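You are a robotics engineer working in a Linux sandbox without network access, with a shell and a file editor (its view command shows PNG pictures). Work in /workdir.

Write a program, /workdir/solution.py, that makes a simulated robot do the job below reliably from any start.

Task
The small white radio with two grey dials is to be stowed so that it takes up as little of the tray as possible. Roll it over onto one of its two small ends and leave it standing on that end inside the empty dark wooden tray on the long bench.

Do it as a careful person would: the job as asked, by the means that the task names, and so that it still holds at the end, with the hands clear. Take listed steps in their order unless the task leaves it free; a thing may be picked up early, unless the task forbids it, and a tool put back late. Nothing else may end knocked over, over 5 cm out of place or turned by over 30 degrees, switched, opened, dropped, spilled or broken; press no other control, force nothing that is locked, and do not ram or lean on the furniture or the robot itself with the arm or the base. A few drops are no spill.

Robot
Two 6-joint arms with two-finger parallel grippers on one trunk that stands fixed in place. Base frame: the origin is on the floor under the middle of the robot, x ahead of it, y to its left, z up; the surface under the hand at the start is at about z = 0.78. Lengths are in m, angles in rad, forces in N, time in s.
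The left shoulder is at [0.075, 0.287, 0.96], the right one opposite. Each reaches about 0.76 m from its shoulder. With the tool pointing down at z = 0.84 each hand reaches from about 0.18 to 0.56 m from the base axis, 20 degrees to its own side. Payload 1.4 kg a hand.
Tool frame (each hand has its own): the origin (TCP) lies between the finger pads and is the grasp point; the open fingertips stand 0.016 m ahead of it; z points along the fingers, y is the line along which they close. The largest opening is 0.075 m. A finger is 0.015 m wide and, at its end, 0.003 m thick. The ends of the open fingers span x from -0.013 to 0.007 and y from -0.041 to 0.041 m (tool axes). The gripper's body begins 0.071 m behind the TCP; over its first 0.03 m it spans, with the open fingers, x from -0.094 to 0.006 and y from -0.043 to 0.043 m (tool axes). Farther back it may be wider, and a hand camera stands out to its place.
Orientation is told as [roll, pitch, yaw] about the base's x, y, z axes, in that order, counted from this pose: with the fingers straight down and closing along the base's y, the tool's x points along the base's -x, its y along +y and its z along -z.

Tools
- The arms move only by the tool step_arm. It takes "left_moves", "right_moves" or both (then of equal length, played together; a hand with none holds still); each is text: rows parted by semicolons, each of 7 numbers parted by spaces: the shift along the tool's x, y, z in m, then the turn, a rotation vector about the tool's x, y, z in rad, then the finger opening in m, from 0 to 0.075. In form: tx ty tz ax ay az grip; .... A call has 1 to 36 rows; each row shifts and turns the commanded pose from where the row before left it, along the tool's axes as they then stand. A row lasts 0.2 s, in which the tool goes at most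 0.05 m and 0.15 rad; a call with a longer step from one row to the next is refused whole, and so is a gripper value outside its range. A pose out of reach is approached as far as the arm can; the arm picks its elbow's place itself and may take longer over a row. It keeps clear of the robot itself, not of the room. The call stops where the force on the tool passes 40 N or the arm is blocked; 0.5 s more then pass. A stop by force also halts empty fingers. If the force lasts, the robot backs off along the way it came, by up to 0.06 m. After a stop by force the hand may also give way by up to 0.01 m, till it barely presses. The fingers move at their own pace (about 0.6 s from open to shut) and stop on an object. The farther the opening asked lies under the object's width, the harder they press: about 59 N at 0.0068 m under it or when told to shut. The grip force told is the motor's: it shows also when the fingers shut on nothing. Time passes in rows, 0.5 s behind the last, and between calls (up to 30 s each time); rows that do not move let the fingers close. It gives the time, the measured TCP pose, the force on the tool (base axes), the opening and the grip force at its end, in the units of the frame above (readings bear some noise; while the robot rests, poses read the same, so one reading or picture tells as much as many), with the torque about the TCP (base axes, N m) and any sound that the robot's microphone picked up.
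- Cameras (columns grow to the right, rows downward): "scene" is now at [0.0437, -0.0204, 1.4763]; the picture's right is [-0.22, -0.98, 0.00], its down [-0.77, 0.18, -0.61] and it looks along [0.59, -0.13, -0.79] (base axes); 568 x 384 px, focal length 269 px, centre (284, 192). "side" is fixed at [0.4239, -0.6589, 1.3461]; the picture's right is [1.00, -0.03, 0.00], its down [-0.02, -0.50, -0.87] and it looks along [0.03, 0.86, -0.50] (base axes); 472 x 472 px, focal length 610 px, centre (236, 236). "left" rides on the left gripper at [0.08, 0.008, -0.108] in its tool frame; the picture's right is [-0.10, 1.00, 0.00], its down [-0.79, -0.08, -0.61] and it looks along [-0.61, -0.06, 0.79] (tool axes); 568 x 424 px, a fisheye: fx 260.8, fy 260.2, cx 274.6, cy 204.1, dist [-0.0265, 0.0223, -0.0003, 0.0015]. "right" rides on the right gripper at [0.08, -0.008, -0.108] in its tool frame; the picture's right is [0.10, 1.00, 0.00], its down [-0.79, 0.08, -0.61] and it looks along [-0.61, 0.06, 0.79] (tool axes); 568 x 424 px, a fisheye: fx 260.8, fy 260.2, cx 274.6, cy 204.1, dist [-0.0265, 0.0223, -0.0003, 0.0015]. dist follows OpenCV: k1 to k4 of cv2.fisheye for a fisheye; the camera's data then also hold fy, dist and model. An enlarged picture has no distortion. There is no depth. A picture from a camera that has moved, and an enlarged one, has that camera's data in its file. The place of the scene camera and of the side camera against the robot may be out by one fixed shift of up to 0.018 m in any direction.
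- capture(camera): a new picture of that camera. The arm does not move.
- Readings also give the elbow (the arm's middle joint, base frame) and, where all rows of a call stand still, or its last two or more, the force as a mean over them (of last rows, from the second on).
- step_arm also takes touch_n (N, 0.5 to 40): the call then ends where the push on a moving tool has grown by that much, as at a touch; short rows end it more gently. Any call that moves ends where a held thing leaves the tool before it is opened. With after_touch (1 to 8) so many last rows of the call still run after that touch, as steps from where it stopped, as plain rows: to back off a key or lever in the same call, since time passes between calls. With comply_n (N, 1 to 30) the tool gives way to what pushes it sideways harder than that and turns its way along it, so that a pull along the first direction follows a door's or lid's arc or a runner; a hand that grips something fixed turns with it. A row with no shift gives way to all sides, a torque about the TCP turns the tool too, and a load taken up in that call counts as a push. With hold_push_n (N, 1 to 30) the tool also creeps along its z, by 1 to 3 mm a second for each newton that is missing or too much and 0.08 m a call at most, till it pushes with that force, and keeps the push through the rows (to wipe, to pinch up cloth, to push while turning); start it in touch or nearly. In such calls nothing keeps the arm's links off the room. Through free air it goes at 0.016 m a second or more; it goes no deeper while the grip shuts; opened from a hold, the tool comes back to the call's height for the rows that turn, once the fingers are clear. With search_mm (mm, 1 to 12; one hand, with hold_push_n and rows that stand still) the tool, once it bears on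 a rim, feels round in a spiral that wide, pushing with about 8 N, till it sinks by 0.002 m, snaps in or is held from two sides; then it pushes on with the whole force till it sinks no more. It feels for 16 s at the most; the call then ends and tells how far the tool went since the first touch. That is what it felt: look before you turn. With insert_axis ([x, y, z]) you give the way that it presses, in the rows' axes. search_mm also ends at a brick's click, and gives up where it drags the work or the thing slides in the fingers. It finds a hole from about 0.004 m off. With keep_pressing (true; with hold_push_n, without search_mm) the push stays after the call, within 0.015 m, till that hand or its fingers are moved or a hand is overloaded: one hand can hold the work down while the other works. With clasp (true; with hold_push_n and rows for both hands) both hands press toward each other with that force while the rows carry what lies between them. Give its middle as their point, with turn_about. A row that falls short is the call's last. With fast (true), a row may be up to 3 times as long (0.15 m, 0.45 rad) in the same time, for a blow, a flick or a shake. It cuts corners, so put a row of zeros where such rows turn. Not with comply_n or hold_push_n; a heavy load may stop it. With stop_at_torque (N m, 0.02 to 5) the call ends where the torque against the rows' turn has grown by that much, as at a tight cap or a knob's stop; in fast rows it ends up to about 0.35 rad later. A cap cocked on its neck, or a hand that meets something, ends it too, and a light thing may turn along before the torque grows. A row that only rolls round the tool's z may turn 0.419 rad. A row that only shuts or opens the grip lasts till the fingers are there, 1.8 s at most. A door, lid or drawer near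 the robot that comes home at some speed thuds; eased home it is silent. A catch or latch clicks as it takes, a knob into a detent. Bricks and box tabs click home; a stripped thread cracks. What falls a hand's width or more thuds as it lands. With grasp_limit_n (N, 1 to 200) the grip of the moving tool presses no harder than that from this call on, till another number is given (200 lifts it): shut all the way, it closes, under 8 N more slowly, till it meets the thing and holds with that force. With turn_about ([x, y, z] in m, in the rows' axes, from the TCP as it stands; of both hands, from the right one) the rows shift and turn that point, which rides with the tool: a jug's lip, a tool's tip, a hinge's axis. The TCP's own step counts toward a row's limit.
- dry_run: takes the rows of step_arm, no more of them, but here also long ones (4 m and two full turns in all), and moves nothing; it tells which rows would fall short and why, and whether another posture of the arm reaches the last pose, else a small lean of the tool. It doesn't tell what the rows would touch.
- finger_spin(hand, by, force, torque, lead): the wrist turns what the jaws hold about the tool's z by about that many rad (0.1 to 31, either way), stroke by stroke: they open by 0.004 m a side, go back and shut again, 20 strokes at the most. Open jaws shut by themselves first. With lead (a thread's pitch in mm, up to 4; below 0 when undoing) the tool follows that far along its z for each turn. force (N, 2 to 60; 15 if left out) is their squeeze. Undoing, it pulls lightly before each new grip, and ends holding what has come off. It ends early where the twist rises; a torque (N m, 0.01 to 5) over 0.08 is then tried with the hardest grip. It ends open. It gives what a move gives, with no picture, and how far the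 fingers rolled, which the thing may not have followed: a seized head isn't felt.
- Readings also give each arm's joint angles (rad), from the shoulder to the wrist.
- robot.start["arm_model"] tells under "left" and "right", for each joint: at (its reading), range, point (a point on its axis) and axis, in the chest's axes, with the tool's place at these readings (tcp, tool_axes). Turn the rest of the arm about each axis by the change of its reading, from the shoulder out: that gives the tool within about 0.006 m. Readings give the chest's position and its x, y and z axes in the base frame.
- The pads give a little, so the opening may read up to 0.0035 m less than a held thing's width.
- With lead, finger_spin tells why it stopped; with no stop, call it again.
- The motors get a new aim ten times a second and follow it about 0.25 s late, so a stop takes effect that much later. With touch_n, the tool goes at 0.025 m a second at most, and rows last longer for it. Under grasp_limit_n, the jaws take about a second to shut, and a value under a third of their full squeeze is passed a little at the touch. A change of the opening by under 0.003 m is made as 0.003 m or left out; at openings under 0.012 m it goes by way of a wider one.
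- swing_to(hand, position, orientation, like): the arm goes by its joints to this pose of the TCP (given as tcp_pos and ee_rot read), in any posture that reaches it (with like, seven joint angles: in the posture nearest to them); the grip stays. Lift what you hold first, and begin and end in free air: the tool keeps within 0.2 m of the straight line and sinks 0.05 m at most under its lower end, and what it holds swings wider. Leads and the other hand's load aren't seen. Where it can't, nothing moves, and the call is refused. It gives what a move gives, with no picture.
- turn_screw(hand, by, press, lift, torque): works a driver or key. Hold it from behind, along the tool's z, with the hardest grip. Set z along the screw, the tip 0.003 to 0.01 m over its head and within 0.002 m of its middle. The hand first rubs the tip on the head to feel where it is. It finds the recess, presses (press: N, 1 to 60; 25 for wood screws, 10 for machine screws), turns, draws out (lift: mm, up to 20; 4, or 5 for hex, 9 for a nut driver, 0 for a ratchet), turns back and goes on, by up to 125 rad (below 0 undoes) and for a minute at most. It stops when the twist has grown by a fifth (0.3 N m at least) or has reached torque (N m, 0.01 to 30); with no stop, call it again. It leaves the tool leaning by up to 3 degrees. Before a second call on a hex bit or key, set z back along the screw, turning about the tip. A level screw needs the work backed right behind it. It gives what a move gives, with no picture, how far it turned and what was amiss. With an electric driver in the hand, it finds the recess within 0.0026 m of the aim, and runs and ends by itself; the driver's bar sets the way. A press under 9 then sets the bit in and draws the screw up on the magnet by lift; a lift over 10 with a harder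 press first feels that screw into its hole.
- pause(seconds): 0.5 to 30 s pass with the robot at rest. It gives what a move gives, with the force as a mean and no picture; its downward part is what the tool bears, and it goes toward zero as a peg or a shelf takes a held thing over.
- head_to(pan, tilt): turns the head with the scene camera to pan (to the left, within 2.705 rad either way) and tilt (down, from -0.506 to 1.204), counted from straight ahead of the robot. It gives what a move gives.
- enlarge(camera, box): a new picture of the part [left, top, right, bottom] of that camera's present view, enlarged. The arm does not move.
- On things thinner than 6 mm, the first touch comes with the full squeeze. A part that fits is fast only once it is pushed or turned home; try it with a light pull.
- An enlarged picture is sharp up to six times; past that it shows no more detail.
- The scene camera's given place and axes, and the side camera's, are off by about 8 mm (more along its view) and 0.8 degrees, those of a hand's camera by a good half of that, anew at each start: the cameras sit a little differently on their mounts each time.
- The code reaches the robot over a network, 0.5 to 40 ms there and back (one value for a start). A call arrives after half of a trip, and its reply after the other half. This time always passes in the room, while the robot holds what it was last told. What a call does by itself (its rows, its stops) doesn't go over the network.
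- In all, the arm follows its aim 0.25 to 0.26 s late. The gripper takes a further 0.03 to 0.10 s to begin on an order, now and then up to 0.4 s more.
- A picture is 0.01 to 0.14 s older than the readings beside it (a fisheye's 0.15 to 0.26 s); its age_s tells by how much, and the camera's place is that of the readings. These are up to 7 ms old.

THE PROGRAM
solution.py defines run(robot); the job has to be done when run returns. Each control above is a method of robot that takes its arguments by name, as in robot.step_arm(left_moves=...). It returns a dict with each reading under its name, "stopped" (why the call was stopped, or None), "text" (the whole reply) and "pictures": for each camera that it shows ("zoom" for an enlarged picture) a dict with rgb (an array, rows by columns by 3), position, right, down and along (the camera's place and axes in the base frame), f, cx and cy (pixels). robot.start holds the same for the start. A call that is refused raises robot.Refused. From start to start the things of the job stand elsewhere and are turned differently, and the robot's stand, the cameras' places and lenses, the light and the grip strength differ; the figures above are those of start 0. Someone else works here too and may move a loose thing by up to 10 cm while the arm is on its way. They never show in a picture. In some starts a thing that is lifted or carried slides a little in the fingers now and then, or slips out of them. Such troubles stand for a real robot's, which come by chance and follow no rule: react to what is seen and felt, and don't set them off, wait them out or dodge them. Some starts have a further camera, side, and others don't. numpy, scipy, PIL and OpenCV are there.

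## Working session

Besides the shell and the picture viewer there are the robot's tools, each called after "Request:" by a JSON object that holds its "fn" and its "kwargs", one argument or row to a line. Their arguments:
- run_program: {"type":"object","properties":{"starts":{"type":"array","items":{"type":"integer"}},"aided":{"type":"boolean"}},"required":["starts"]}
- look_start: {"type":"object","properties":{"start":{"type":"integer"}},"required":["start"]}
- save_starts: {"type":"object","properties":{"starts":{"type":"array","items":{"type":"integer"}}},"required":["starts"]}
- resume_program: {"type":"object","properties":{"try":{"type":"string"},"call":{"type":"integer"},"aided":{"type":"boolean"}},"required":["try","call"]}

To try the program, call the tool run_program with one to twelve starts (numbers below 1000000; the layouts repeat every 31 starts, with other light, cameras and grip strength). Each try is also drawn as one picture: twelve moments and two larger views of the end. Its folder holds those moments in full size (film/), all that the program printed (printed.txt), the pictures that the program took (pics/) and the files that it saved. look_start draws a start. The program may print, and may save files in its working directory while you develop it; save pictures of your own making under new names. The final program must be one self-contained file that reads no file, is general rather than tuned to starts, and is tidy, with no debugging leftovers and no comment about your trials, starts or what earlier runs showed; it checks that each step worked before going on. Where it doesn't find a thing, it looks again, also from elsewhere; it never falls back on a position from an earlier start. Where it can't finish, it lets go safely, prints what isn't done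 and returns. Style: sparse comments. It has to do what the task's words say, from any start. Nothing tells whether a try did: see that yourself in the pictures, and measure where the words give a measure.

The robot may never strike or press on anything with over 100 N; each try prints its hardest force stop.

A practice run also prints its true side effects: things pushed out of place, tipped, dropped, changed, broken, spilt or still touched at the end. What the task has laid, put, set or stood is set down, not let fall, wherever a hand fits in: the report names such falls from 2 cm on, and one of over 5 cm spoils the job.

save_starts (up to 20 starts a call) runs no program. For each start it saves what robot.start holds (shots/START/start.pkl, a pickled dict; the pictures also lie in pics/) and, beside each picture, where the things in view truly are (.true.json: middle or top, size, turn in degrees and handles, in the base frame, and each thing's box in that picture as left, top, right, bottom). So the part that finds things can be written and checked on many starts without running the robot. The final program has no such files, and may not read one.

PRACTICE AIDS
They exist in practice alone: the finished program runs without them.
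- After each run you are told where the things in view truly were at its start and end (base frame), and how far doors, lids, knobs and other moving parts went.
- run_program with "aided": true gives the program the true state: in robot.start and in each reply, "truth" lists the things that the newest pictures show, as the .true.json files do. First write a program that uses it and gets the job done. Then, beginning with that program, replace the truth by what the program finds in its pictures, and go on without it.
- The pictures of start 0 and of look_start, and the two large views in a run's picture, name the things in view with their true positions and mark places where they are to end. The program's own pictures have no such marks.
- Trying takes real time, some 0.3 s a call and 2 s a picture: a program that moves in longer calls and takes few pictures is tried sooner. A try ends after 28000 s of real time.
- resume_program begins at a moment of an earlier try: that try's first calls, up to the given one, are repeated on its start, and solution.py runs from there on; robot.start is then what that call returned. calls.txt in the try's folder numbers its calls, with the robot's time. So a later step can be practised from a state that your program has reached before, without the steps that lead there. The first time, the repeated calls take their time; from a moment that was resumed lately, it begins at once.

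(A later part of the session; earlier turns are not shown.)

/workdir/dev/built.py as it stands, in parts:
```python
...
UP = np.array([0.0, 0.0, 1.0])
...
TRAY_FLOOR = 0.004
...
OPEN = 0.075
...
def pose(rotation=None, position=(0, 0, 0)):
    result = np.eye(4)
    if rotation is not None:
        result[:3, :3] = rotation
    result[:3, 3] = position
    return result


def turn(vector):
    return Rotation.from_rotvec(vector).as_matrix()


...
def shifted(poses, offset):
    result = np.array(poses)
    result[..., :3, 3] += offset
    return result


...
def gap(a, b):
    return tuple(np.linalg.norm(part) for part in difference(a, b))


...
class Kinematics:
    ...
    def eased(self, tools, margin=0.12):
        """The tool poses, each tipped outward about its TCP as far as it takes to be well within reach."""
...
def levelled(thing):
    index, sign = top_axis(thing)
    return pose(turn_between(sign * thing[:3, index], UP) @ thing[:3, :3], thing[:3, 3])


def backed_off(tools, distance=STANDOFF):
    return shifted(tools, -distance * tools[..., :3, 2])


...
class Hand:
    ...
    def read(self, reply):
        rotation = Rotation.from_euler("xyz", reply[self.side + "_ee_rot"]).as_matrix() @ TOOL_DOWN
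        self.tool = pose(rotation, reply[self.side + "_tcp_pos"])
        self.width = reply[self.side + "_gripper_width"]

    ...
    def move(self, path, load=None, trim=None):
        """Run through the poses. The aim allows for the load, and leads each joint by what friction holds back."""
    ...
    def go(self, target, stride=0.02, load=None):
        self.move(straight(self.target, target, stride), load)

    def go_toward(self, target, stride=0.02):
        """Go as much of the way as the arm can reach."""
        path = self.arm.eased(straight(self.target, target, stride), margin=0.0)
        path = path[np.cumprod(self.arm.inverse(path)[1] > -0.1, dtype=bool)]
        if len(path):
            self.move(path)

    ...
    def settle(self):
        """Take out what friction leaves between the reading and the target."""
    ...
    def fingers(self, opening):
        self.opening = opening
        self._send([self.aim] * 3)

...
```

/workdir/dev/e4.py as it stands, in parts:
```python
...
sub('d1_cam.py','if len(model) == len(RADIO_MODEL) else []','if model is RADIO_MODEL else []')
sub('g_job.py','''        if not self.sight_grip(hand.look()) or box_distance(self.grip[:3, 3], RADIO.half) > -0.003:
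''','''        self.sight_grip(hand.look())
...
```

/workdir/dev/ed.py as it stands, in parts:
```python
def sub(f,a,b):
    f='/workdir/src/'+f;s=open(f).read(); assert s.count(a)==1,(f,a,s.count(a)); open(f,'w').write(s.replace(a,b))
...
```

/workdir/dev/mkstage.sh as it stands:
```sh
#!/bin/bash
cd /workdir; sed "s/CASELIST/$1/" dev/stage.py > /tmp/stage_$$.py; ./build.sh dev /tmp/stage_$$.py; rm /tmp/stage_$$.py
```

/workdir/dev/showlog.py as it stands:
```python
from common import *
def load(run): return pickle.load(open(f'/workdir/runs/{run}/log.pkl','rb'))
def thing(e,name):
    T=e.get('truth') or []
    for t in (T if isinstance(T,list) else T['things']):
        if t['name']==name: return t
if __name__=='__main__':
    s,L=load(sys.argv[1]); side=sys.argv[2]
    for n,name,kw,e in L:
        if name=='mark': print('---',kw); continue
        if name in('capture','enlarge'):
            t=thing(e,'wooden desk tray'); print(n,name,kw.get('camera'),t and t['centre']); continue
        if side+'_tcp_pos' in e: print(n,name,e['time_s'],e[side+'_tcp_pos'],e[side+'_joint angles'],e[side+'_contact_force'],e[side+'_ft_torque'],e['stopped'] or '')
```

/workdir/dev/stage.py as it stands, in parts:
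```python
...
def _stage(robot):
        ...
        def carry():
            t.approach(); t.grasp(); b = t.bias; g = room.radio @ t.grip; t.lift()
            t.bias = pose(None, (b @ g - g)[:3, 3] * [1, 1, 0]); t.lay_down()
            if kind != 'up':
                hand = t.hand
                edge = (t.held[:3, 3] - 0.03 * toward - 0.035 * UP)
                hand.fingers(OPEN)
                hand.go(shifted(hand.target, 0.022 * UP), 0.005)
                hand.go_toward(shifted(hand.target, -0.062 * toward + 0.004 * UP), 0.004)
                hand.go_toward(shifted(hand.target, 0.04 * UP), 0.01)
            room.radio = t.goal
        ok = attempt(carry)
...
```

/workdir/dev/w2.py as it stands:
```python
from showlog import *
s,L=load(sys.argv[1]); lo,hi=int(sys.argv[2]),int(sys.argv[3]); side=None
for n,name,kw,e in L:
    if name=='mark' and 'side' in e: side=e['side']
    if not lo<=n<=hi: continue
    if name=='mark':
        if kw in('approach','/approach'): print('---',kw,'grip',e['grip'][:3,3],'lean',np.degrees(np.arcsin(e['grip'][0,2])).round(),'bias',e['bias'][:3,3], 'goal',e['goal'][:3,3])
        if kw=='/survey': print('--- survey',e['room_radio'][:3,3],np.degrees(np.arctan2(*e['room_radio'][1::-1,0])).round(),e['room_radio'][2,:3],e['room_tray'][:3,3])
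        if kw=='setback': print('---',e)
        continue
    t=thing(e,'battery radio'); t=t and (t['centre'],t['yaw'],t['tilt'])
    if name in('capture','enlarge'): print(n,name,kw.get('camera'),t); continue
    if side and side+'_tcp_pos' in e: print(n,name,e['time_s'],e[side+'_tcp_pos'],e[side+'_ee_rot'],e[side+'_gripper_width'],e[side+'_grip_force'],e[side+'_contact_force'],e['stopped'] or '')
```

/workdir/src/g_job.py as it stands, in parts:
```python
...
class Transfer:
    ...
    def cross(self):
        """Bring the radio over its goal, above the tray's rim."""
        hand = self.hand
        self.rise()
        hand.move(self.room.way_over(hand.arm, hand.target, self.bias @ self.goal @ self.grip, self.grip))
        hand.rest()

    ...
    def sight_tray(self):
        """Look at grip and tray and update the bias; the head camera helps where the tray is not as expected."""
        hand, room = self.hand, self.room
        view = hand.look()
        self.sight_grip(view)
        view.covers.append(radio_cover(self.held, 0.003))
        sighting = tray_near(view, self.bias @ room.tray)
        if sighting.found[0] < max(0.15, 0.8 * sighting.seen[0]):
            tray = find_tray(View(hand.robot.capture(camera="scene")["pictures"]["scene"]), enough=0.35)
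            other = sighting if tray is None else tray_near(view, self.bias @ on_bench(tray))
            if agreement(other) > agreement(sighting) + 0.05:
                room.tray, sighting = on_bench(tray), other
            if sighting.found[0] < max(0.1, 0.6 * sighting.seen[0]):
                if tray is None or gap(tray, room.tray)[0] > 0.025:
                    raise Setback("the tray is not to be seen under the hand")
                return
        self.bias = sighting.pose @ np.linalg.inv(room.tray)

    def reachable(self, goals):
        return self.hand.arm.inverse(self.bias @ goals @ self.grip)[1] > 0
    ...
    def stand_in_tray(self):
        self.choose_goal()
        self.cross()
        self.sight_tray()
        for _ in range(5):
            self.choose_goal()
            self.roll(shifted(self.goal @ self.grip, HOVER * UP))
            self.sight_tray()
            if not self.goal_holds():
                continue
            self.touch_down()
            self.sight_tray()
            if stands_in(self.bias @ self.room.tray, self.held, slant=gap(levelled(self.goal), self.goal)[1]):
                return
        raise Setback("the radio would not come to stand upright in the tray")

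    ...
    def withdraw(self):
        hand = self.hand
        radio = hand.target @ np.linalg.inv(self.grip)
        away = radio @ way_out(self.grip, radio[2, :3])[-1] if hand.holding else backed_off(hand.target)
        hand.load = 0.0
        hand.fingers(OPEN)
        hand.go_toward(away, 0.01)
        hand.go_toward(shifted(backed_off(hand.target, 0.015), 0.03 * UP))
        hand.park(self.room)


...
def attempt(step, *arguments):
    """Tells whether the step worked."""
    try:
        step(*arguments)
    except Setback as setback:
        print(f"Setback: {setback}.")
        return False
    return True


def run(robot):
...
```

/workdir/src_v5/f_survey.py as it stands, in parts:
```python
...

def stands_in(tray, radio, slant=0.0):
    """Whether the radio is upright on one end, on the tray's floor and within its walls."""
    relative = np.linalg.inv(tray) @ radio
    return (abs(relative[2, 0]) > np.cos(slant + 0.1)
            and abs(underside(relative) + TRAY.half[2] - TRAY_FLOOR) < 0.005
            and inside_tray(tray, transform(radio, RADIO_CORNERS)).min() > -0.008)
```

View /workdir/dev/m6.png

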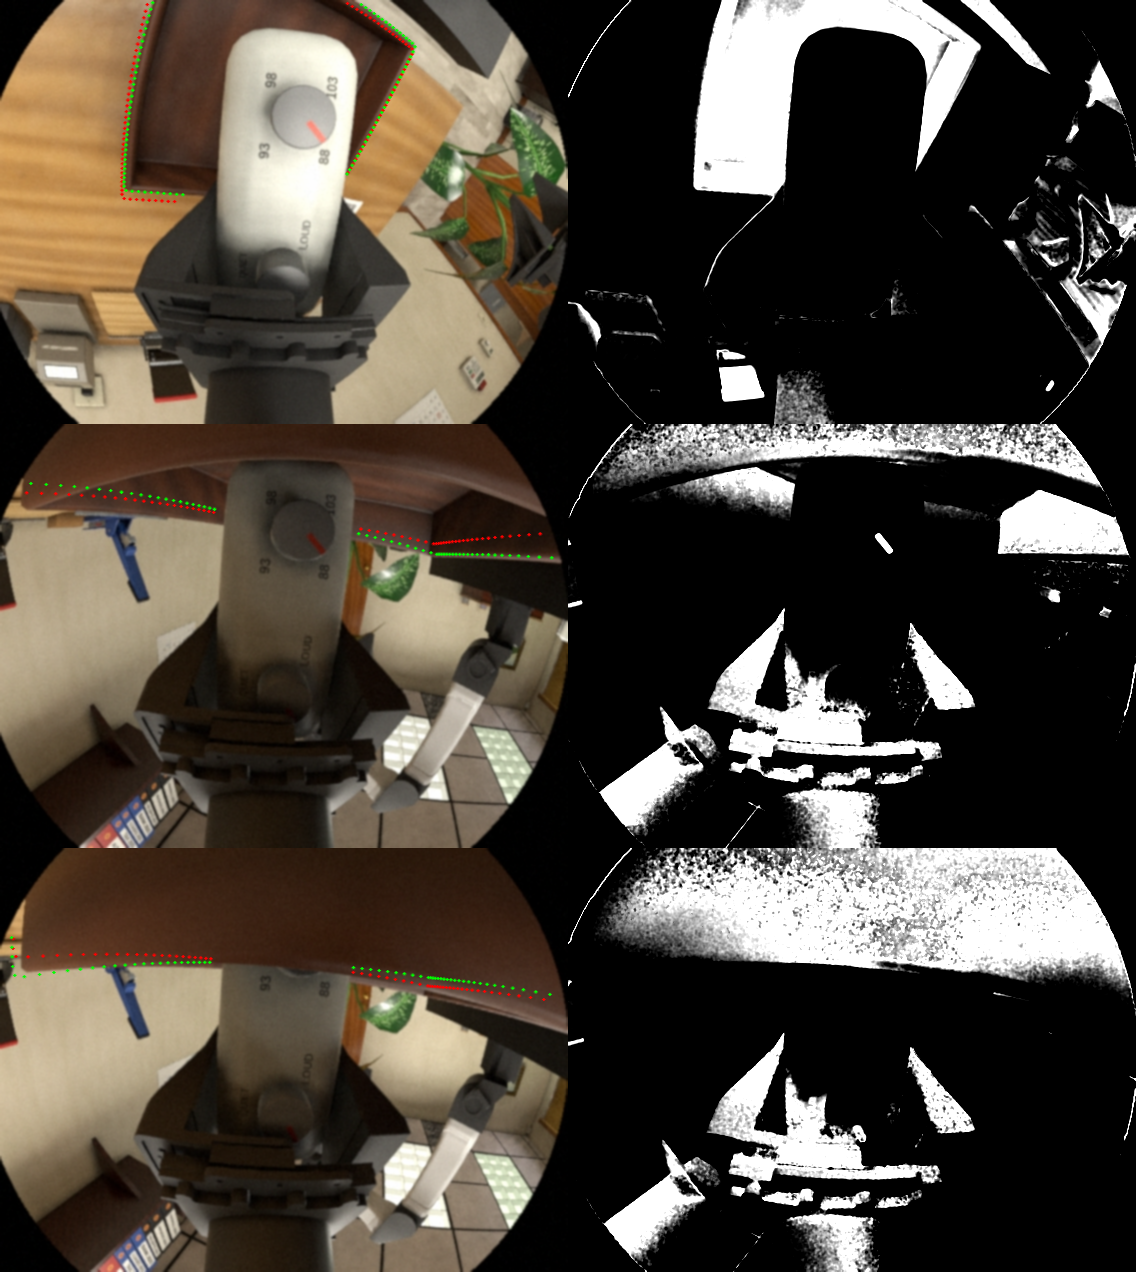

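```bash
cd /workdir/dev && python - <<'EOF'
from ed import *
sub('f_survey.py','''def stands_in(tray, radio, slant=0.0):''','''def stands_in(tray, radio, slant=0.0, doubt=0.005):''')
sub('f_survey.py','''- TRAY_FLOOR) < 0.005''','''- TRAY_FLOOR) < doubt''')
sub('g_job.py','''        """Look at grip and tray and update the bias; the head camera helps where the tray is not as expected."""''',
'''        """Look at grip and tray, and tell whether that has updated the bias.

        The head camera helps where the tray is not as expected."""''')
sub('g_job.py','''                return
        self.bias = sighting.pose @ np.linalg.inv(room.tray)
''','''                return False
        self.bias = sighting.pose @ np.linalg.inv(room.tray)
        return True
''')
sub('g_job.py','''            self.sight_tray()
            if stands_in(self.bias @ self.room.tray, self.held, slant=gap(levelled(self.goal), self.goal)[1]):
''','''            doubt = 0.005 if self.sight_tray() else 0.018
            if stands_in(self.bias @ self.room.tray, self.held, gap(levelled(self.goal), self.goal)[1], doubt):
''')
s=open('stage.py').read()
i=s.index("                hand.fingers(OPEN)\n                hand.go(shifted(hand.target, 0.022"); j=s.index("            room.radio = t.goal")
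s=s[:i]+'''                first = hand.target
                hand.move(hand.arm.eased(np.array([pose(None, edge + 0.004 * UP) @ pose(turn(a * np.cross(UP, -toward))) @ pose(None, -edge) @ first for a in np.linspace(0.06, 0.92, 14)]), margin=0.0))
                hand.settle()
                hand.fingers(OPEN)
                hand.go_toward(backed_off(hand.target, 0.05), 0.006)
                hand.go_toward(shifted(hand.target, 0.06 * UP), 0.01)
'''+s[j:]
open('stage.py','w').write(s)
EOF
cd .. && dev/mkstage.sh "('base',0),('base',1)"
```

```text
1486 solution.py
```

Request:
{"fn": "run_program", "kwargs": {
  "starts": [3,28,30,1],
  "aided": true
}}

```text
start 3: the program ran to its end; ended at 343 s after 199 calls; force stops 0; side effects: none; picture: runs/043_start3/film.png
truly, at the start (base frame, m): battery radio middle [0.58, -0.039, 0.815], turned 176.0 degrees; wooden desk tray middle [0.45, 0.15, 0.807], turned 90.0 degrees; battery radio tuning dial middle [0.547, -0.033, 0.858], turned to 0.0 degrees (shut 0.0, open 270.0); visitor badge middle [0.51, -0.28, 0.78], turned -87.0 degrees; battery radio volume dial middle [0.613, -0.039, 0.858], turned to 0.0 degrees (shut 0.0, open 240.0)
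truly, at the end (base frame, m): battery radio middle [0.474, 0.199, 0.859], turned 1.0 degrees; wooden desk tray middle [0.45, 0.15, 0.807], turned 90.0 degrees; postal scale tare key middle [0.502, -0.495, 0.81], slid to -0.0 (shut 0.0, open 0.002); taxi receipt middle [0.52, 0.38, 0.781], its own corners [[0.48, 0.412, 0.78], [0.475, 0.355, 0.78], [0.56, 0.348, 0.78], [0.565, 0.405, 0.78]], 100% lying open; battery radio tuning dial middle [0.508, 0.173, 0.892], turned to 2.2 degrees (shut 0.0, open 270.0); visitor badge middle [0.51, -0.28, 0.78], turned -87.0 degrees; postal scale middle [0.58, -0.44, 0.799], turned -90.0 degrees; battery radio volume dial middle [0.508, 0.173, 0.826], turned to 0.0 degrees (shut 0.0, open 240.0); top bench drawer near the plant middle [0.438, 0.33, 0.64], slid to 0.0 (shut 0.0, open 0.39)
truly, parts that move: battery radio tuning dial turns from 0 (shut) to 270 (open) degrees: 0 at the start, 0 to 2.2 on the way, 2.2 at the end; battery radio volume dial turns from 0 (shut) to 240 (open) degrees: 0 at the start, 0 to 0 on the way, 0 at the end; top bench drawer near the plant slides from 0 (shut) to 390 (open) mm: 0 at the start, 0 to 0 on the way, 0 at the end; postal scale tare key slides from 0 (shut) to 2 (open) mm: -0 at the start, -0 to -0 on the way, -0 at the end; two-hole punch lever turns from 0 (shut) to 50 (open) degrees: -0 at the start, -0 to -0 on the way, -0 at the end; middle bench drawer near the plant slides from 0 (shut) to 390 (open) mm: 0 at the start, 0 to 0 on the way, 0 at the end; heavy stapler lever turns from 0 (shut) to 50 (open) degrees: -0 at the start, -0 to -0 on the way, -0 at the end
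stage base 1 0.004
Setback: the radio is no longer where it was.
staged 1 [0.423, 0.145, 0.814] -162.0 90 (1, np.float64(1.0))
staged 2 [0.415, 0.084, 0.814] -180.0 90 tray [0.45, 0.15, 0.807] 90.0 gap at middle 0.0143 call 75
plan left drag 0.63 lean -15 axis (1, np.float64(-1.0)) [0.417 0.084 0.814] call 78
plan left tray 0.59 lean -30 axis (1, np.float64(1.0)) [0.438 0.12  0.814] call 103
Setback: the radio would not come to stand upright in the tray.
plan left tray 0.55 lean -30 axis (1, np.float64(1.0)) [0.442 0.119 0.814] call 159
Done: the radio stands on its end inside the tray.

start 28: the program ran to its end; ended at 284 s after 152 calls; force stops 0; side effects: none; picture: runs/043_start28/film.png
truly, at the start (base frame, m): battery radio middle [0.565, -0.212, 0.815], turned -145.0 degrees; wooden desk tray middle [0.395, 0.062, 0.807], turned -13.0 degrees; battery radio tuning dial middle [0.536, -0.228, 0.858], turned to 0.0 degrees (shut 0.0, open 270.0); taxi receipt middle [0.52, 0.33, 0.781], its own corners [[0.48, 0.362, 0.78], [0.475, 0.306, 0.78], [0.56, 0.298, 0.78], [0.565, 0.355, 0.78]], 100% lying open; visitor badge middle [0.51, -0.33, 0.78], turned -87.0 degrees; battery radio volume dial middle [0.59, -0.191, 0.858], turned to 0.0 degrees (shut 0.0, open 240.0); top bench drawer near the plant middle [0.438, 0.28, 0.64], slid to 0.0 (shut 0.0, open 0.39); postal scale tare key middle [0.502, -0.545, 0.81], slid to -0.0 (shut 0.0, open 0.002); postal scale middle [0.58, -0.49, 0.799], turned -90.0 degrees
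truly, at the end (base frame, m): battery radio middle [0.386, 0.013, 0.859], turned -110.0 degrees; wooden desk tray middle [0.394, 0.062, 0.807], turned -13.0 degrees; postal scale tare key middle [0.502, -0.545, 0.81], slid to -0.0 (shut 0.0, open 0.002); visitor badge middle [0.51, -0.33, 0.78], turned -87.0 degrees; taxi receipt middle [0.52, 0.33, 0.781], its own corners [[0.48, 0.362, 0.78], [0.475, 0.306, 0.78], [0.56, 0.298, 0.78], [0.565, 0.355, 0.78]], 100% lying open; postal scale middle [0.58, -0.49, 0.799], turned -90.0 degrees; battery radio volume dial middle [0.395, 0.056, 0.892], turned to 0.0 degrees (shut 0.0, open 240.0); battery radio tuning dial middle [0.395, 0.056, 0.826], turned to 0.0 degrees (shut 0.0, open 270.0); top bench drawer near the plant middle [0.438, 0.28, 0.64], slid to 0.0 (shut 0.0, open 0.39)
truly, parts that move: battery radio tuning dial turns from 0 (shut) to 270 (open) degrees: 0 at the start, 0 to 0 on the way, 0 at the end; battery radio volume dial turns from 0 (shut) to 240 (open) degrees: 0 at the start, 0 to 0 on the way, 0 at the end; top bench drawer near the plant slides from 0 (shut) to 390 (open) mm: 0 at the start, 0 to 0 on the way, 0 at the end; postal scale tare key slides from 0 (shut) to 2 (open) mm: -0 at the start, -0 to -0 on the way, -0 at the end; label printer print key slides from 0 (shut) to 2 (open) mm: -0 at the start, -0 to -0 on the way, -0 at the end; label printer lid turns from 0 (shut) to 95 (open) degrees: -0 at the start, -0 to -0 on the way, -0 at the end; plant leaf turns from -40 (shut) to 40 (open) degrees: -0.1 at the start, -0.1 to -0.1 on the way, -0.1 at the end; middle bench drawer near the plant slides from 0 (shut) to 390 (open) mm: 0 at the start, 0 to 0 on the way, 0 at the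 end
stage base 1 -0.012
Setback: the right arm cannot reach that far.
staged 1 [0.383, 0.057, 0.819] -118.0 0 (2, np.float64(1.0))
staged 2 [0.308, 0.064, 0.819] -103.0 0 tray [0.395, 0.062, 0.807] -13.0 gap at middle -0.0003 call 94
plan left drag 0.9 lean 25 axis (2, np.float64(1.0)) [0.312 0.065 0.819] call 97
plan left tray 0.49 lean 30 axis (2, np.float64(1.0)) [0.349 0.065 0.819] call 118
Done: the radio stands on its end inside the tray.

start 30: the program ran to its end; ended at 763 s after 385 calls; force stops 0; side effects: none; picture: runs/043_start30/film.png
truly, at the start (base frame, m): battery radio middle [0.542, 0.005, 0.815], turned -94.0 degrees; wooden desk tray middle [0.327, 0.135, 0.807], turned 180.0 degrees; battery radio volume dial middle [0.541, 0.038, 0.858], turned to -0.0 degrees (shut 0.0, open 240.0); battery radio tuning dial middle [0.537, -0.027, 0.858], turned to -0.0 degrees (shut 0.0, open 270.0); visitor badge middle [0.51, -0.28, 0.78], turned -87.0 degrees; taxi receipt middle [0.52, 0.38, 0.781], its own corners [[0.48, 0.412, 0.78], [0.475, 0.356, 0.78], [0.56, 0.348, 0.78], [0.565, 0.405, 0.78]], 100% lying open; top bench drawer near the plant middle [0.438, 0.33, 0.64], slid to 0.0 (shut 0.0, open 0.39)
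truly, at the end (base frame, m): battery radio middle [0.326, -0.093, 0.815], turned 14.0 degrees; wooden desk tray middle [0.327, 0.135, 0.807], turned 180.0 degrees; battery radio volume dial middle [0.294, -0.103, 0.858], turned to 0.0 degrees (shut 0.0, open 240.0); battery radio tuning dial middle [0.358, -0.088, 0.858], turned to 0.0 degrees (shut 0.0, open 270.0); visitor badge middle [0.51, -0.28, 0.78], turned -87.0 degrees
truly, parts that move: battery radio volume dial turns from 0 (shut) to 240 (open) degrees: -0 at the start, -0 to -0 on the way, 0 at the end; battery radio tuning dial turns from 0 (shut) to 270 (open) degrees: -0 at the start, -0 to -0 on the way, 0 at the end; top bench drawer near the plant slides from 0 (shut) to 390 (open) mm: 0 at the start, 0 to 0 on the way, 0 at the end; postal scale tare key slides from 0 (shut) to 2 (open) mm: -0 at the start, -0 to -0 on the way, -0 at the end; two-hole punch lever turns from 0 (shut) to 50 (open) degrees: -0 at the start, -0 to -0 on the way, -0 at the end; heavy stapler lever turns from 0 (shut) to 50 (open) degrees: -0 at the start, -0 to -0 on the way, -0 at the end
stage base 0 -0.012
Setback: the left arm stopped: stopped in row 9 (left hand): the held thing left the tool; the commanded pose is now the measured one.
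Setback: the left arm stopped: stopped in row 5 (left hand): the held thing left the tool; the commanded pose is now the measured one.
staged 1 [0.326, -0.093, 0.815] 14.0 0 (2, np.float64(1.0))
staged 2 [0.326, -0.093, 0.815] 14.0 0 tray [0.327, 0.135, 0.807] 180.0 gap at middle 0.063 call 103
plan left tray 0.6 lean 25 axis (2, np.float64(1.0)) [ 0.336 -0.088  0.815] call 108
Setback: something is in the hand's way.
plan left tray 0.67 lean 25 axis (2, np.float64(1.0)) [ 0.337 -0.089  0.815] call 129
Setback: something is in the hand's way.
plan left tray 0.86 lean 30 axis (2, np.float64(1.0)) [ 0.337 -0.088  0.868] call 142
Setback: the radio is no longer where it was.
plan left tray 0.91 lean 20 axis (2, np.float64(1.0)) [ 0.337 -0.088  0.815] call 153
Setback: something is in the hand's way.
plan left tray 0.91 lean 20 axis (2, np.float64(1.0)) [ 0.336 -0.088  0.815] call 166
Setback: something is in the hand's way.
plan left tray 0.62 lean 25 axis (2, np.float64(1.0)) [ 0.336 -0.088  0.815] call 179
Setback: something is in the hand's way.
plan right tray 0.59 lean -15 axis (2, np.float64(1.0)) [ 0.336 -0.088  0.815] call 192
Setback: something is in the hand's way.
plan left tray 0.78 lean 20 axis (2, np.float64(1.0)) [ 0.325 -0.083  0.815] call 255
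Setback: something is in the hand's way.
plan right tray 0.56 lean -15 axis (2, np.float64(1.0)) [ 0.331 -0.084  0.815] call 281
Setback: something is in the hand's way.
plan right tray 0.67 lean -15 axis (2, np.float64(1.0)) [ 0.304 -0.103  0.815] call 346
Setback: something is in the hand's way.
Not done: the radio was not seen standing in the tray, because too many attempts have failed.

start 1: the program ran to its end; ended at 242 s after 127 calls; force stops 0; side effects: none; picture: runs/043_start1/film.png
truly, at the start (base frame, m): battery radio middle [0.539, -0.068, 0.815], turned 54.0 degrees; wooden desk tray middle [0.436, 0.173, 0.807], turned -2.0 degrees; postal scale tare key middle [0.502, -0.495, 0.81], slid to -0.0 (shut 0.0, open 0.002); battery radio volume dial middle [0.522, -0.097, 0.858], turned to 0.0 degrees (shut 0.0, open 240.0); battery radio tuning dial middle [0.561, -0.043, 0.858], turned to 0.0 degrees (shut 0.0, open 270.0); postal scale middle [0.58, -0.44, 0.799], turned -90.0 degrees; visitor badge middle [0.51, -0.28, 0.78], turned -87.0 degrees
truly, at the end (base frame, m): battery radio middle [0.434, 0.149, 0.859], turned -82.0 degrees; wooden desk tray middle [0.436, 0.173, 0.807], turned -2.0 degrees; battery radio volume dial middle [0.43, 0.192, 0.892], turned to 0.0 degrees (shut 0.0, open 240.0); postal scale tare key middle [0.502, -0.495, 0.81], slid to -0.0 (shut 0.0, open 0.002); battery radio tuning dial middle [0.43, 0.192, 0.826], turned to 0.0 degrees (shut 0.0, open 270.0); taxi receipt middle [0.52, 0.38, 0.781], its own corners [[0.48, 0.412, 0.78], [0.475, 0.355, 0.78], [0.56, 0.348, 0.78], [0.565, 0.405, 0.78]], 100% lying open; visitor badge middle [0.51, -0.28, 0.78], turned -87.0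 degrees; postal scale middle [0.58, -0.44, 0.799], turned -90.0 degrees; top bench drawer near the plant middle [0.438, 0.33, 0.64], slid to 0.0 (shut 0.0, open 0.39)
truly, parts that move: postal scale tare key slides from 0 (shut) to 2 (open) mm: -0 at the start, -0 to -0 on the way, -0 at the end; battery radio volume dial turns from 0 (shut) to 240 (open) degrees: 0 at the start, 0 to 0 on the way, 0 at the end; battery radio tuning dial turns from 0 (shut) to 270 (open) degrees: 0 at the start, 0 to 0 on the way, 0 at the end; top bench drawer near the plant slides from 0 (shut) to 390 (open) mm: 0 at the start, 0 to 0 on the way, 0 at the end; label printer print key slides from 0 (shut) to 2 (open) mm: -0 at the start, -0 to -0 on the way, -0 at the end; two-hole punch lever turns from 0 (shut) to 50 (open) degrees: -0 at the start, -0 to -0 on the way, -0 at the end; label printer lid turns from 0 (shut) to 95 (open) degrees: -0 at the start, -0 to -0 on the way, -0 at the end; heavy stapler lever turns from 0 (shut) to 50 (open) degrees: -0 at the start, -0 to -0 on the way, -0 at the end
stage base 0 -0.012
Setback: the radio is no longer where it was.
staged 1 [0.426, -0.061, 0.826] -2.0 39 (2, np.float64(1.0))
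staged 2 [0.425, -0.012, 0.815] -3.0 0 tray [0.436, 0.173, 0.807] -2.0 gap at middle 0.0203 call 70
plan right drag 0.92 lean 20 axis (2, np.float64(1.0)) [ 0.441 -0.02   0.815] call 73
plan left tray 1.0 lean 40 axis (2, np.float64(1.0)) [ 0.429 -0.063  0.815] call 94
Done: the radio stands on its end inside the tray.
```

View /workdir/runs/043_start30/film.png

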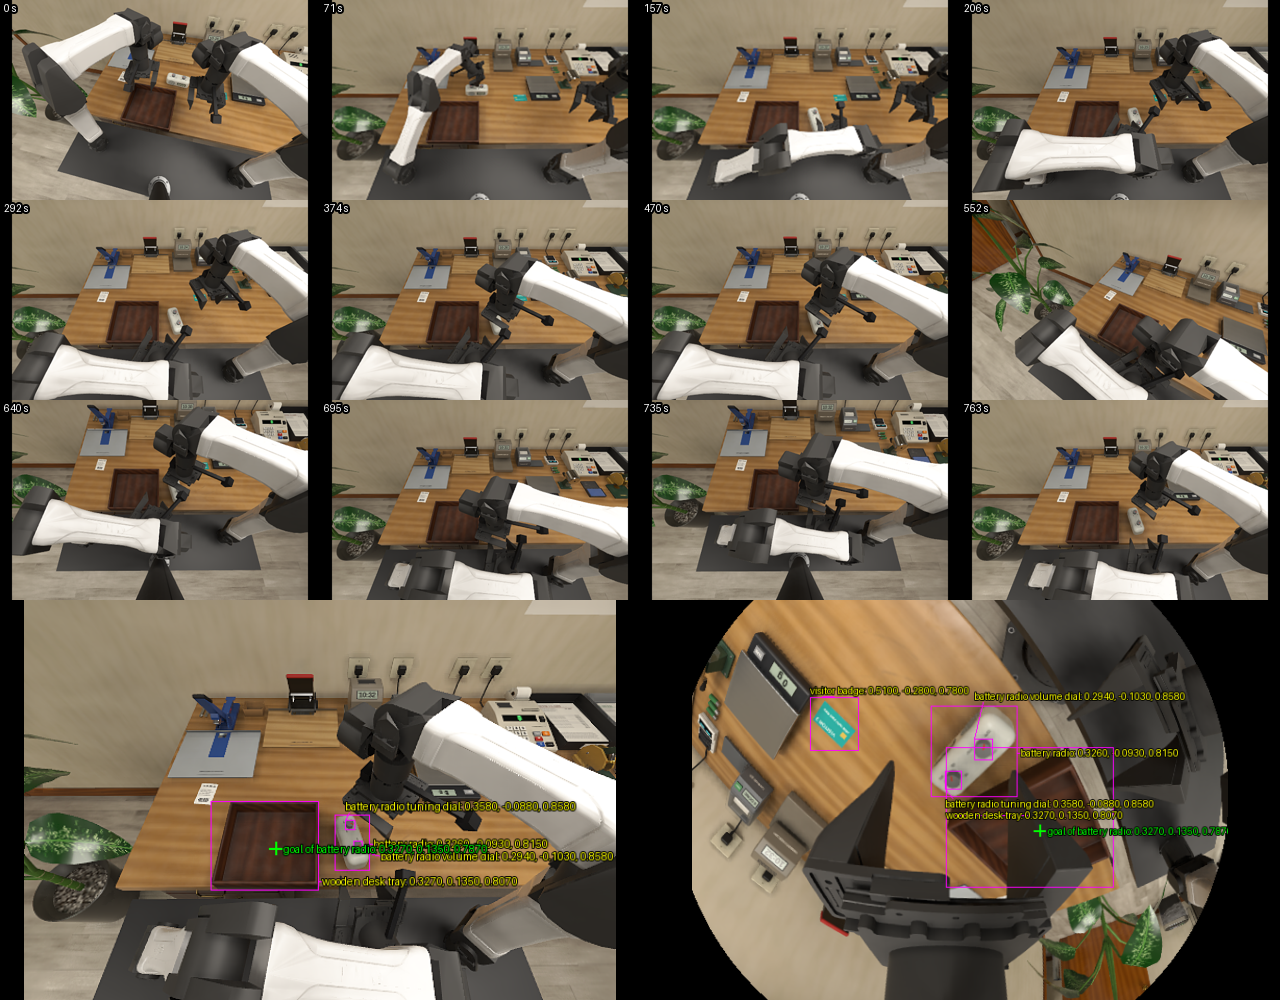

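```bash
cd /workdir/dev && python w2.py 043_start30 55 145 | cut -c1-200
```

```text
55 capture left ([0.55, 0.016, 0.815], -89.0, 0)
--- /approach grip [-0.03   0.     0.004] lean 15.0 bias [ 0.0114  0.0407 -0.0081] goal [ 0.3233 -0.0606  0.815 ]
56 step_arm 101.0 [0.5442, 0.0399, 0.829] [-0.035, 0.25, 1.497] 0.0598 58.0 [1.6, 0.6, 3.1] 
57 step_arm 102.1 [0.5454, 0.041, 0.8382] [-0.038, 0.253, 1.497] 0.0598 57.6 [-3.6, 1.4, -7.1] 
58 step_arm 104.2 [0.5466, 0.0422, 0.9195] [-0.112, 0.272, 1.483] 0.0598 57.6 [-7.0, 3.0, -8.7] 
59 step_arm 104.9 [0.5458, 0.0402, 0.9226] [-0.115, 0.276, 1.478] 0.0598 57.8 [3.2, -1.5, -5.9] 
60 capture left ([0.551, 0.015, 0.907], -89.0, 4)
61 step_arm 105.7 [0.5463, 0.0409, 0.9209] [-0.117, 0.276, 1.479] 0.0598 58.7 [9.8, -3.2, -2.0] 
62 step_arm 108.7 [0.3237, -0.0455, 0.9218] [-0.115, 0.276, 1.038] 0.0598 58.0 [-0.1, 0.6, -4.7] 
63 pause 110.7 [0.3237, -0.0455, 0.922] [-0.115, 0.276, 1.038] 0.0598 58.3 [3.4, -2.3, -3.7] 
64 step_arm 118.5 [0.2883, -0.0978, 0.9395] [0.166, 0.072, -2.272] 0.0598 58.1 [3.2, -7.8, -1.3] 
65 step_arm 121.6 [0.2763, -0.0747, 0.9172] [0.014, 0.249, 3.14] 0.0598 58.2 [2.0, -6.8, -3.6] 
66 pause 123.6 [0.2763, -0.0746, 0.9171] [0.014, 0.249, 3.14] 0.0598 58.3 [0.2, -3.8, -4.5] 
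67 capture left ([0.307, -0.06, 0.883], 4.0, 17)
68 step_arm 126.7 [0.2757, -0.0761, 0.8453] [0.019, 0.539, -3.138] 0.0598 57.8 [0.3, 0.4, -1.7] 
69 step_arm 128.0 [0.2757, -0.0763, 0.845] [0.017, 0.541, -3.139] 0.0598 58.2 [0.0, 0.2, 5.6] 
70 step_arm 129.1 [0.2756, -0.0765, 0.845] [0.019, 0.539, -3.141] 0.0598 58.2 [0.2, -1.2, 4.0] 
71 step_arm 131.2 [0.2745, -0.0724, 0.8495] [-0.003, 0.534, 3.129] 0.0598 58.0 [1.0, -0.2, -6.6] 
72 step_arm 132.2 [0.2739, -0.0728, 0.8509] [-0.003, 0.534, 3.129] 0.0598 57.8 [0.8, 0.6, -7.1] 
73 step_arm 135.9 [0.2787, -0.1268, 0.8634] [-0.466, 0.699, 2.99] 0.0598 57.9 [0.7, 9.8, -3.1] 
74 step_arm 136.6 [0.2786, -0.1268, 0.8635] [-0.466, 0.699, 2.99] 0.0598 57.8 [0.3, 8.5, -2.1] 
75 step_arm 137.3 [0.2786, -0.1268, 0.8635] [-0.466, 0.699, 2.99] 0.0598 57.8 [0.8, 8.1, -2.0] 
76 step_arm 138.6 [0.2824, -0.1295, 0.8757] [-0.48, 0.757, 2.967] 0.0748 0.0 [0.3, 3.9, -0.1] 
77 step_arm 140.2 [0.276, -0.1277, 0.8899] [-0.424, 0.766, 3.019] 0.0748 0.1 [0.7, -3.4, -1.4] 
78 step_arm 142.3 [0.2779, -0.1281, 0.9465] [-0.278, 0.817, 3.128] 0.0748 0.0 [0.8, 0.5, -1.5] 
79 step_arm 143.4 [0.2779, -0.1281, 0.9465] [-0.278, 0.817, 3.128] 0.0748 0.0 [0.5, -0.1, -1.3] 
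80 step_arm 144.3 [0.2763, -0.13, 0.9486] [-0.264, 0.819, 3.135] 0.0748 0.1 [0.0, -0.8, 0.6] 
81 step_arm 145.4 [0.2721, -0.1368, 0.9709] [-0.164, 0.836, -3.086] 0.0748 0.2 [0.0, -10.5, -0.9] 
82 step_arm 146.4 [0.2689, -0.1255, 0.9727] [-0.115, 0.812, -3.001] 0.0748 0.1 [0.2, -8.1, 0.9] 
83 step_arm 147.1 [0.2695, -0.127, 0.9733] [-0.098, 0.813, -2.984] 0.0748 0.0 [-1.7, 4.7, -2.3] 
84 head_to 148.1 [0.2695, -0.127, 0.9734] [-0.098, 0.813, -2.984] 0.0748 0.1 [-0.5, 4.0, -1.3] 
85 capture scene ([0.326, -0.093, 0.815], 14.0, 0)
86 enlarge scene ([0.326, -0.093, 0.815], 14.0, 0)
87 enlarge scene ([0.326, -0.093, 0.815], 14.0, 0)
88 enlarge scene ([0.326, -0.093, 0.815], 14.0, 0)
--- survey [ 0.336  -0.0878  0.815 ] 14.0 [-0.  0.  1.] [0.3379 0.1425 0.8075]
89 capture scene ([0.326, -0.093, 0.815], 14.0, 0)
90 capture scene ([0.326, -0.093, 0.815], 14.0, 0)
91 step_arm 163.3 [0.268, -0.122, 0.973] [-0.131, 0.799, -3.0] 0.0745 0.0 [-1.4, 1.6, -0.5] 
92 pause 165.3 [0.268, -0.122, 0.973] [-0.131, 0.799, -3.0] 0.0745 0.0 [-1.4, 1.8, -0.9] 
93 step_arm 166.8 [0.2686, -0.1252, 0.9722] [-0.1, 0.799, -2.977] 0.0748 0.1 [-0.6, 2.3, -0.7] 
94 step_arm 168.8 [0.2686, -0.1253, 0.9723] [-0.1, 0.799, -2.977] 0.0748 0.0 [-0.7, 1.4, 0.2] 
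95 step_arm 169.7 [0.2686, -0.1253, 0.9723] [-0.1, 0.799, -2.977] 0.0748 0.0 [-0.9, 1.1, -1.7] 
96 step_arm 170.4 [0.2682, -0.1245, 0.972] [-0.104, 0.798, -2.981] 0.0745 0.0 [-0.7, 1.8, -0.8] 
97 step_arm 171.1 [0.2682, -0.1249, 0.9719] [-0.101, 0.798, -2.978] 0.0748 0.0 [-0.9, 1.5, -0.8] 
98 step_arm 173.0 [0.2683, -0.1253, 0.972] [-0.098, 0.796, -2.976] 0.0748 0.0 [0.0, 1.5, -1.2] 
99 step_arm 175.8 [0.2684, -0.1253, 0.9721] [-0.097, 0.797, -2.976] 0.0748 0.1 [0.0, 1.6, -0.5] 
100 step_arm 177.3 [0.2684, -0.1253, 0.9722] [-0.096, 0.797, -2.974] 0.0748 0.0 [0.0, 0.9, -0.1] 
101 step_arm 178.0 [0.2684, -0.1253, 0.9722] [-0.096, 0.797, -2.974] 0.0748 0.0 [-0.5, 2.0, -0.7] 
102 capture scene ([0.326, -0.093, 0.815], 14.0, 0)
103 capture scene ([0.326, -0.093, 0.815], 14.0, 0)
104 head_to 179.0 [0.2684, -0.1254, 0.9722] [-0.096, 0.797, -2.974] 0.0748 0.1 [-0.4, 0.5, -1.0] 
105 capture scene ([0.326, -0.093, 0.815], 14.0, 0)
106 enlarge scene ([0.326, -0.093, 0.815], 14.0, 0)
107 enlarge scene ([0.326, -0.093, 0.815], 14.0, 0)
108 enlarge scene ([0.326, -0.093, 0.815], 14.0, 0)
--- survey [ 0.3356 -0.0877  0.815 ] 14.0 [-0.  0.  1.] [0.3375 0.1423 0.8075]
--- approach grip [-0.01   0.     0.007] lean 25.0 bias [0. 0. 0.] goal [0.3367 0.0923 0.859 ]
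109 step_arm 196.8 [0.2648, 0.0003, 1.0062] [-0.55, 0.623, 2.622] 0.0748 0.0 [-0.9, -4.6, 1.1] 
110 pause 198.8 [0.2647, 0.0004, 1.0062] [-0.552, 0.622, 2.621] 0.0748 0.0 [-0.7, -2.8, 0.7] 
111 capture left ([0.326, -0.093, 0.815], 14.0, 0)
112 step_arm 200.1 [0.2646, 0.002, 1.0064] [-0.562, 0.618, 2.615] 0.0748 0.2 [-0.2, 0.3, -0.4] 
--- {'why': "something is in the hand's way"}
--- {'why': "something is in the hand's way"}
--- /approach grip [-0.01   0.     0.007] lean 25.0 bias [-0.0235  0.0261  0.0135] goal [0.3367 0.0923 0.859 ]
113 step_arm 201.2 [0.2647, 0.0019, 1.0064] [-0.56, 0.617, 2.615] 0.0748 0.1 [-1.1, 0.0, -1.2] 
114 step_arm 203.1 [0.2307, -0.007, 1.0479] [-0.571, 0.635, 2.604] 0.0748 0.1 [1.5, 3.7, -2.0] 
115 step_arm 203.8 [0.2301, -0.0072, 1.0475] [-0.566, 0.637, 2.613] 0.0748 0.0 [1.6, 7.0, -4.0] 
116 step_arm 205.0 [0.226, -0.0324, 1.0457] [-0.67, 0.581, 2.409] 0.0748 0.0 [0.7, 6.8, -1.7] 
117 head_to 206.0 [0.2257, -0.0326, 1.0458] [-0.67, 0.583, 2.408] 0.0748 0.0 [-0.1, 4.3, -1.3] 
118 capture scene ([0.326, -0.093, 0.815], 14.0, 0)
119 head_to 208.1 [0.2256, -0.0327, 1.0459] [-0.67, 0.583, 2.407] 0.0748 0.1 [0.5, 2.7, -0.8] 
120 capture scene ([0.326, -0.093, 0.815], 14.0, 0)
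121 head_to 210.6 [0.2256, -0.0328, 1.0459] [-0.67, 0.583, 2.407] 0.0748 0.0 [0.4, 3.0, -0.8] 
122 capture scene ([0.326, -0.093, 0.815], 14.0, 0)
123 head_to 212.7 [0.2256, -0.0329, 1.0459] [-0.67, 0.583, 2.407] 0.0748 0.0 [0.0, 3.2, -1.3] 
124 capture scene ([0.326, -0.093, 0.815], 14.0, 0)
125 head_to 214.9 [0.2255, -0.033, 1.0463] [-0.67, 0.583, 2.407] 0.0748 0.2 [-0.5, 2.4, -0.7] 
126 capture scene ([0.326, -0.093, 0.815], 14.0, 0)
127 enlarge scene ([0.326, -0.093, 0.815], 14.0, 0)
128 enlarge scene ([0.326, -0.093, 0.815], 14.0, 0)
129 enlarge scene ([0.326, -0.093, 0.815], 14.0, 0)
--- survey [ 0.337 -0.089  0.815] 14.0 [-0.  0.  1.] [0.3396 0.1419 0.8075]
--- approach grip [-0.01   0.     0.007] lean 25.0 bias [0. 0. 0.] goal [0.3393 0.0919 0.859 ]
130 step_arm 229.6 [0.225, -0.0333, 1.0465] [-0.67, 0.583, 2.405] 0.0748 0.1 [0.8, 0.4, 0.1] 
131 pause 231.6 [0.2251, -0.0333, 1.0464] [-0.67, 0.583, 2.405] 0.0748 0.0 [0.4, -0.3, 0.3] 
132 capture left ([0.326, -0.093, 0.815], 14.0, 0)
133 step_arm 232.8 [0.2254, -0.0325, 1.0468] [-0.679, 0.579, 2.398] 0.0748 0.0 [0.7, 3.9, -1.9] 
--- {'why': "something is in the hand's way"}
--- {'why': "something is in the hand's way"}
--- /approach grip [-0.01   0.     0.007] lean 25.0 bias [-0.0324  0.0278  0.0156] goal [0.3393 0.0919 0.859 ]
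134 step_arm 233.9 [0.2253, -0.0326, 1.0469] [-0.679, 0.579, 2.398] 0.0748 0.1 [0.7, 2.3, -0.8] 
135 step_arm 234.6 [0.2225, -0.0313, 1.0479] [-0.686, 0.576, 2.396] 0.0748 0.0 [1.9, 3.2, -0.9] 
136 step_arm 235.3 [0.2225, -0.0313, 1.0479] [-0.686, 0.576, 2.396] 0.0748 0.1 [0.7, 2.1, -1.3] 
137 step_arm 236.3 [0.2188, -0.0366, 1.0472] [-0.711, 0.572, 2.354] 0.0748 0.1 [-0.8, -2.0, 1.0] 
138 head_to 237.5 [0.2187, -0.0368, 1.047] [-0.711, 0.572, 2.354] 0.0748 0.2 [-0.5, 0.6, 1.4] 
139 capture scene ([0.326, -0.093, 0.815], 14.0, 0)
140 enlarge scene ([0.326, -0.093, 0.815], 14.0, 0)
141 enlarge scene ([0.326, -0.093, 0.815], 14.0, 0)
142 enlarge scene ([0.326, -0.093, 0.815], 14.0, 0)
--- survey [ 0.3369 -0.0879  0.8679] 14.0 [0.0058 0.006  1.    ] [0.3717 0.1644 0.8075]
--- approach grip [0.   0.   0.01] lean 30.0 bias [0. 0. 0.] goal [0.3707 0.1144 0.859 ]
143 step_arm 252.7 [0.2185, -0.0369, 1.0469] [-0.711, 0.572, 2.354] 0.0748 0.0 [0.9, -1.9, 0.4] 
144 pause 254.7 [0.2184, -0.0369, 1.0468] [-0.711, 0.571, 2.353] 0.0748 0.1 [-0.1, -0.9, 1.2] 
145 capture left ([0.326, -0.093, 0.815], 14.0, 0)
--- {'why': 'the radio is no longer where it was'}
--- {'why': 'the radio is no longer where it was'}
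--- /approach grip [0.   0.   0.01] lean 30.0 bias [0. 0. 0.] goal [0.3707 0.1144 0.859 ]
```

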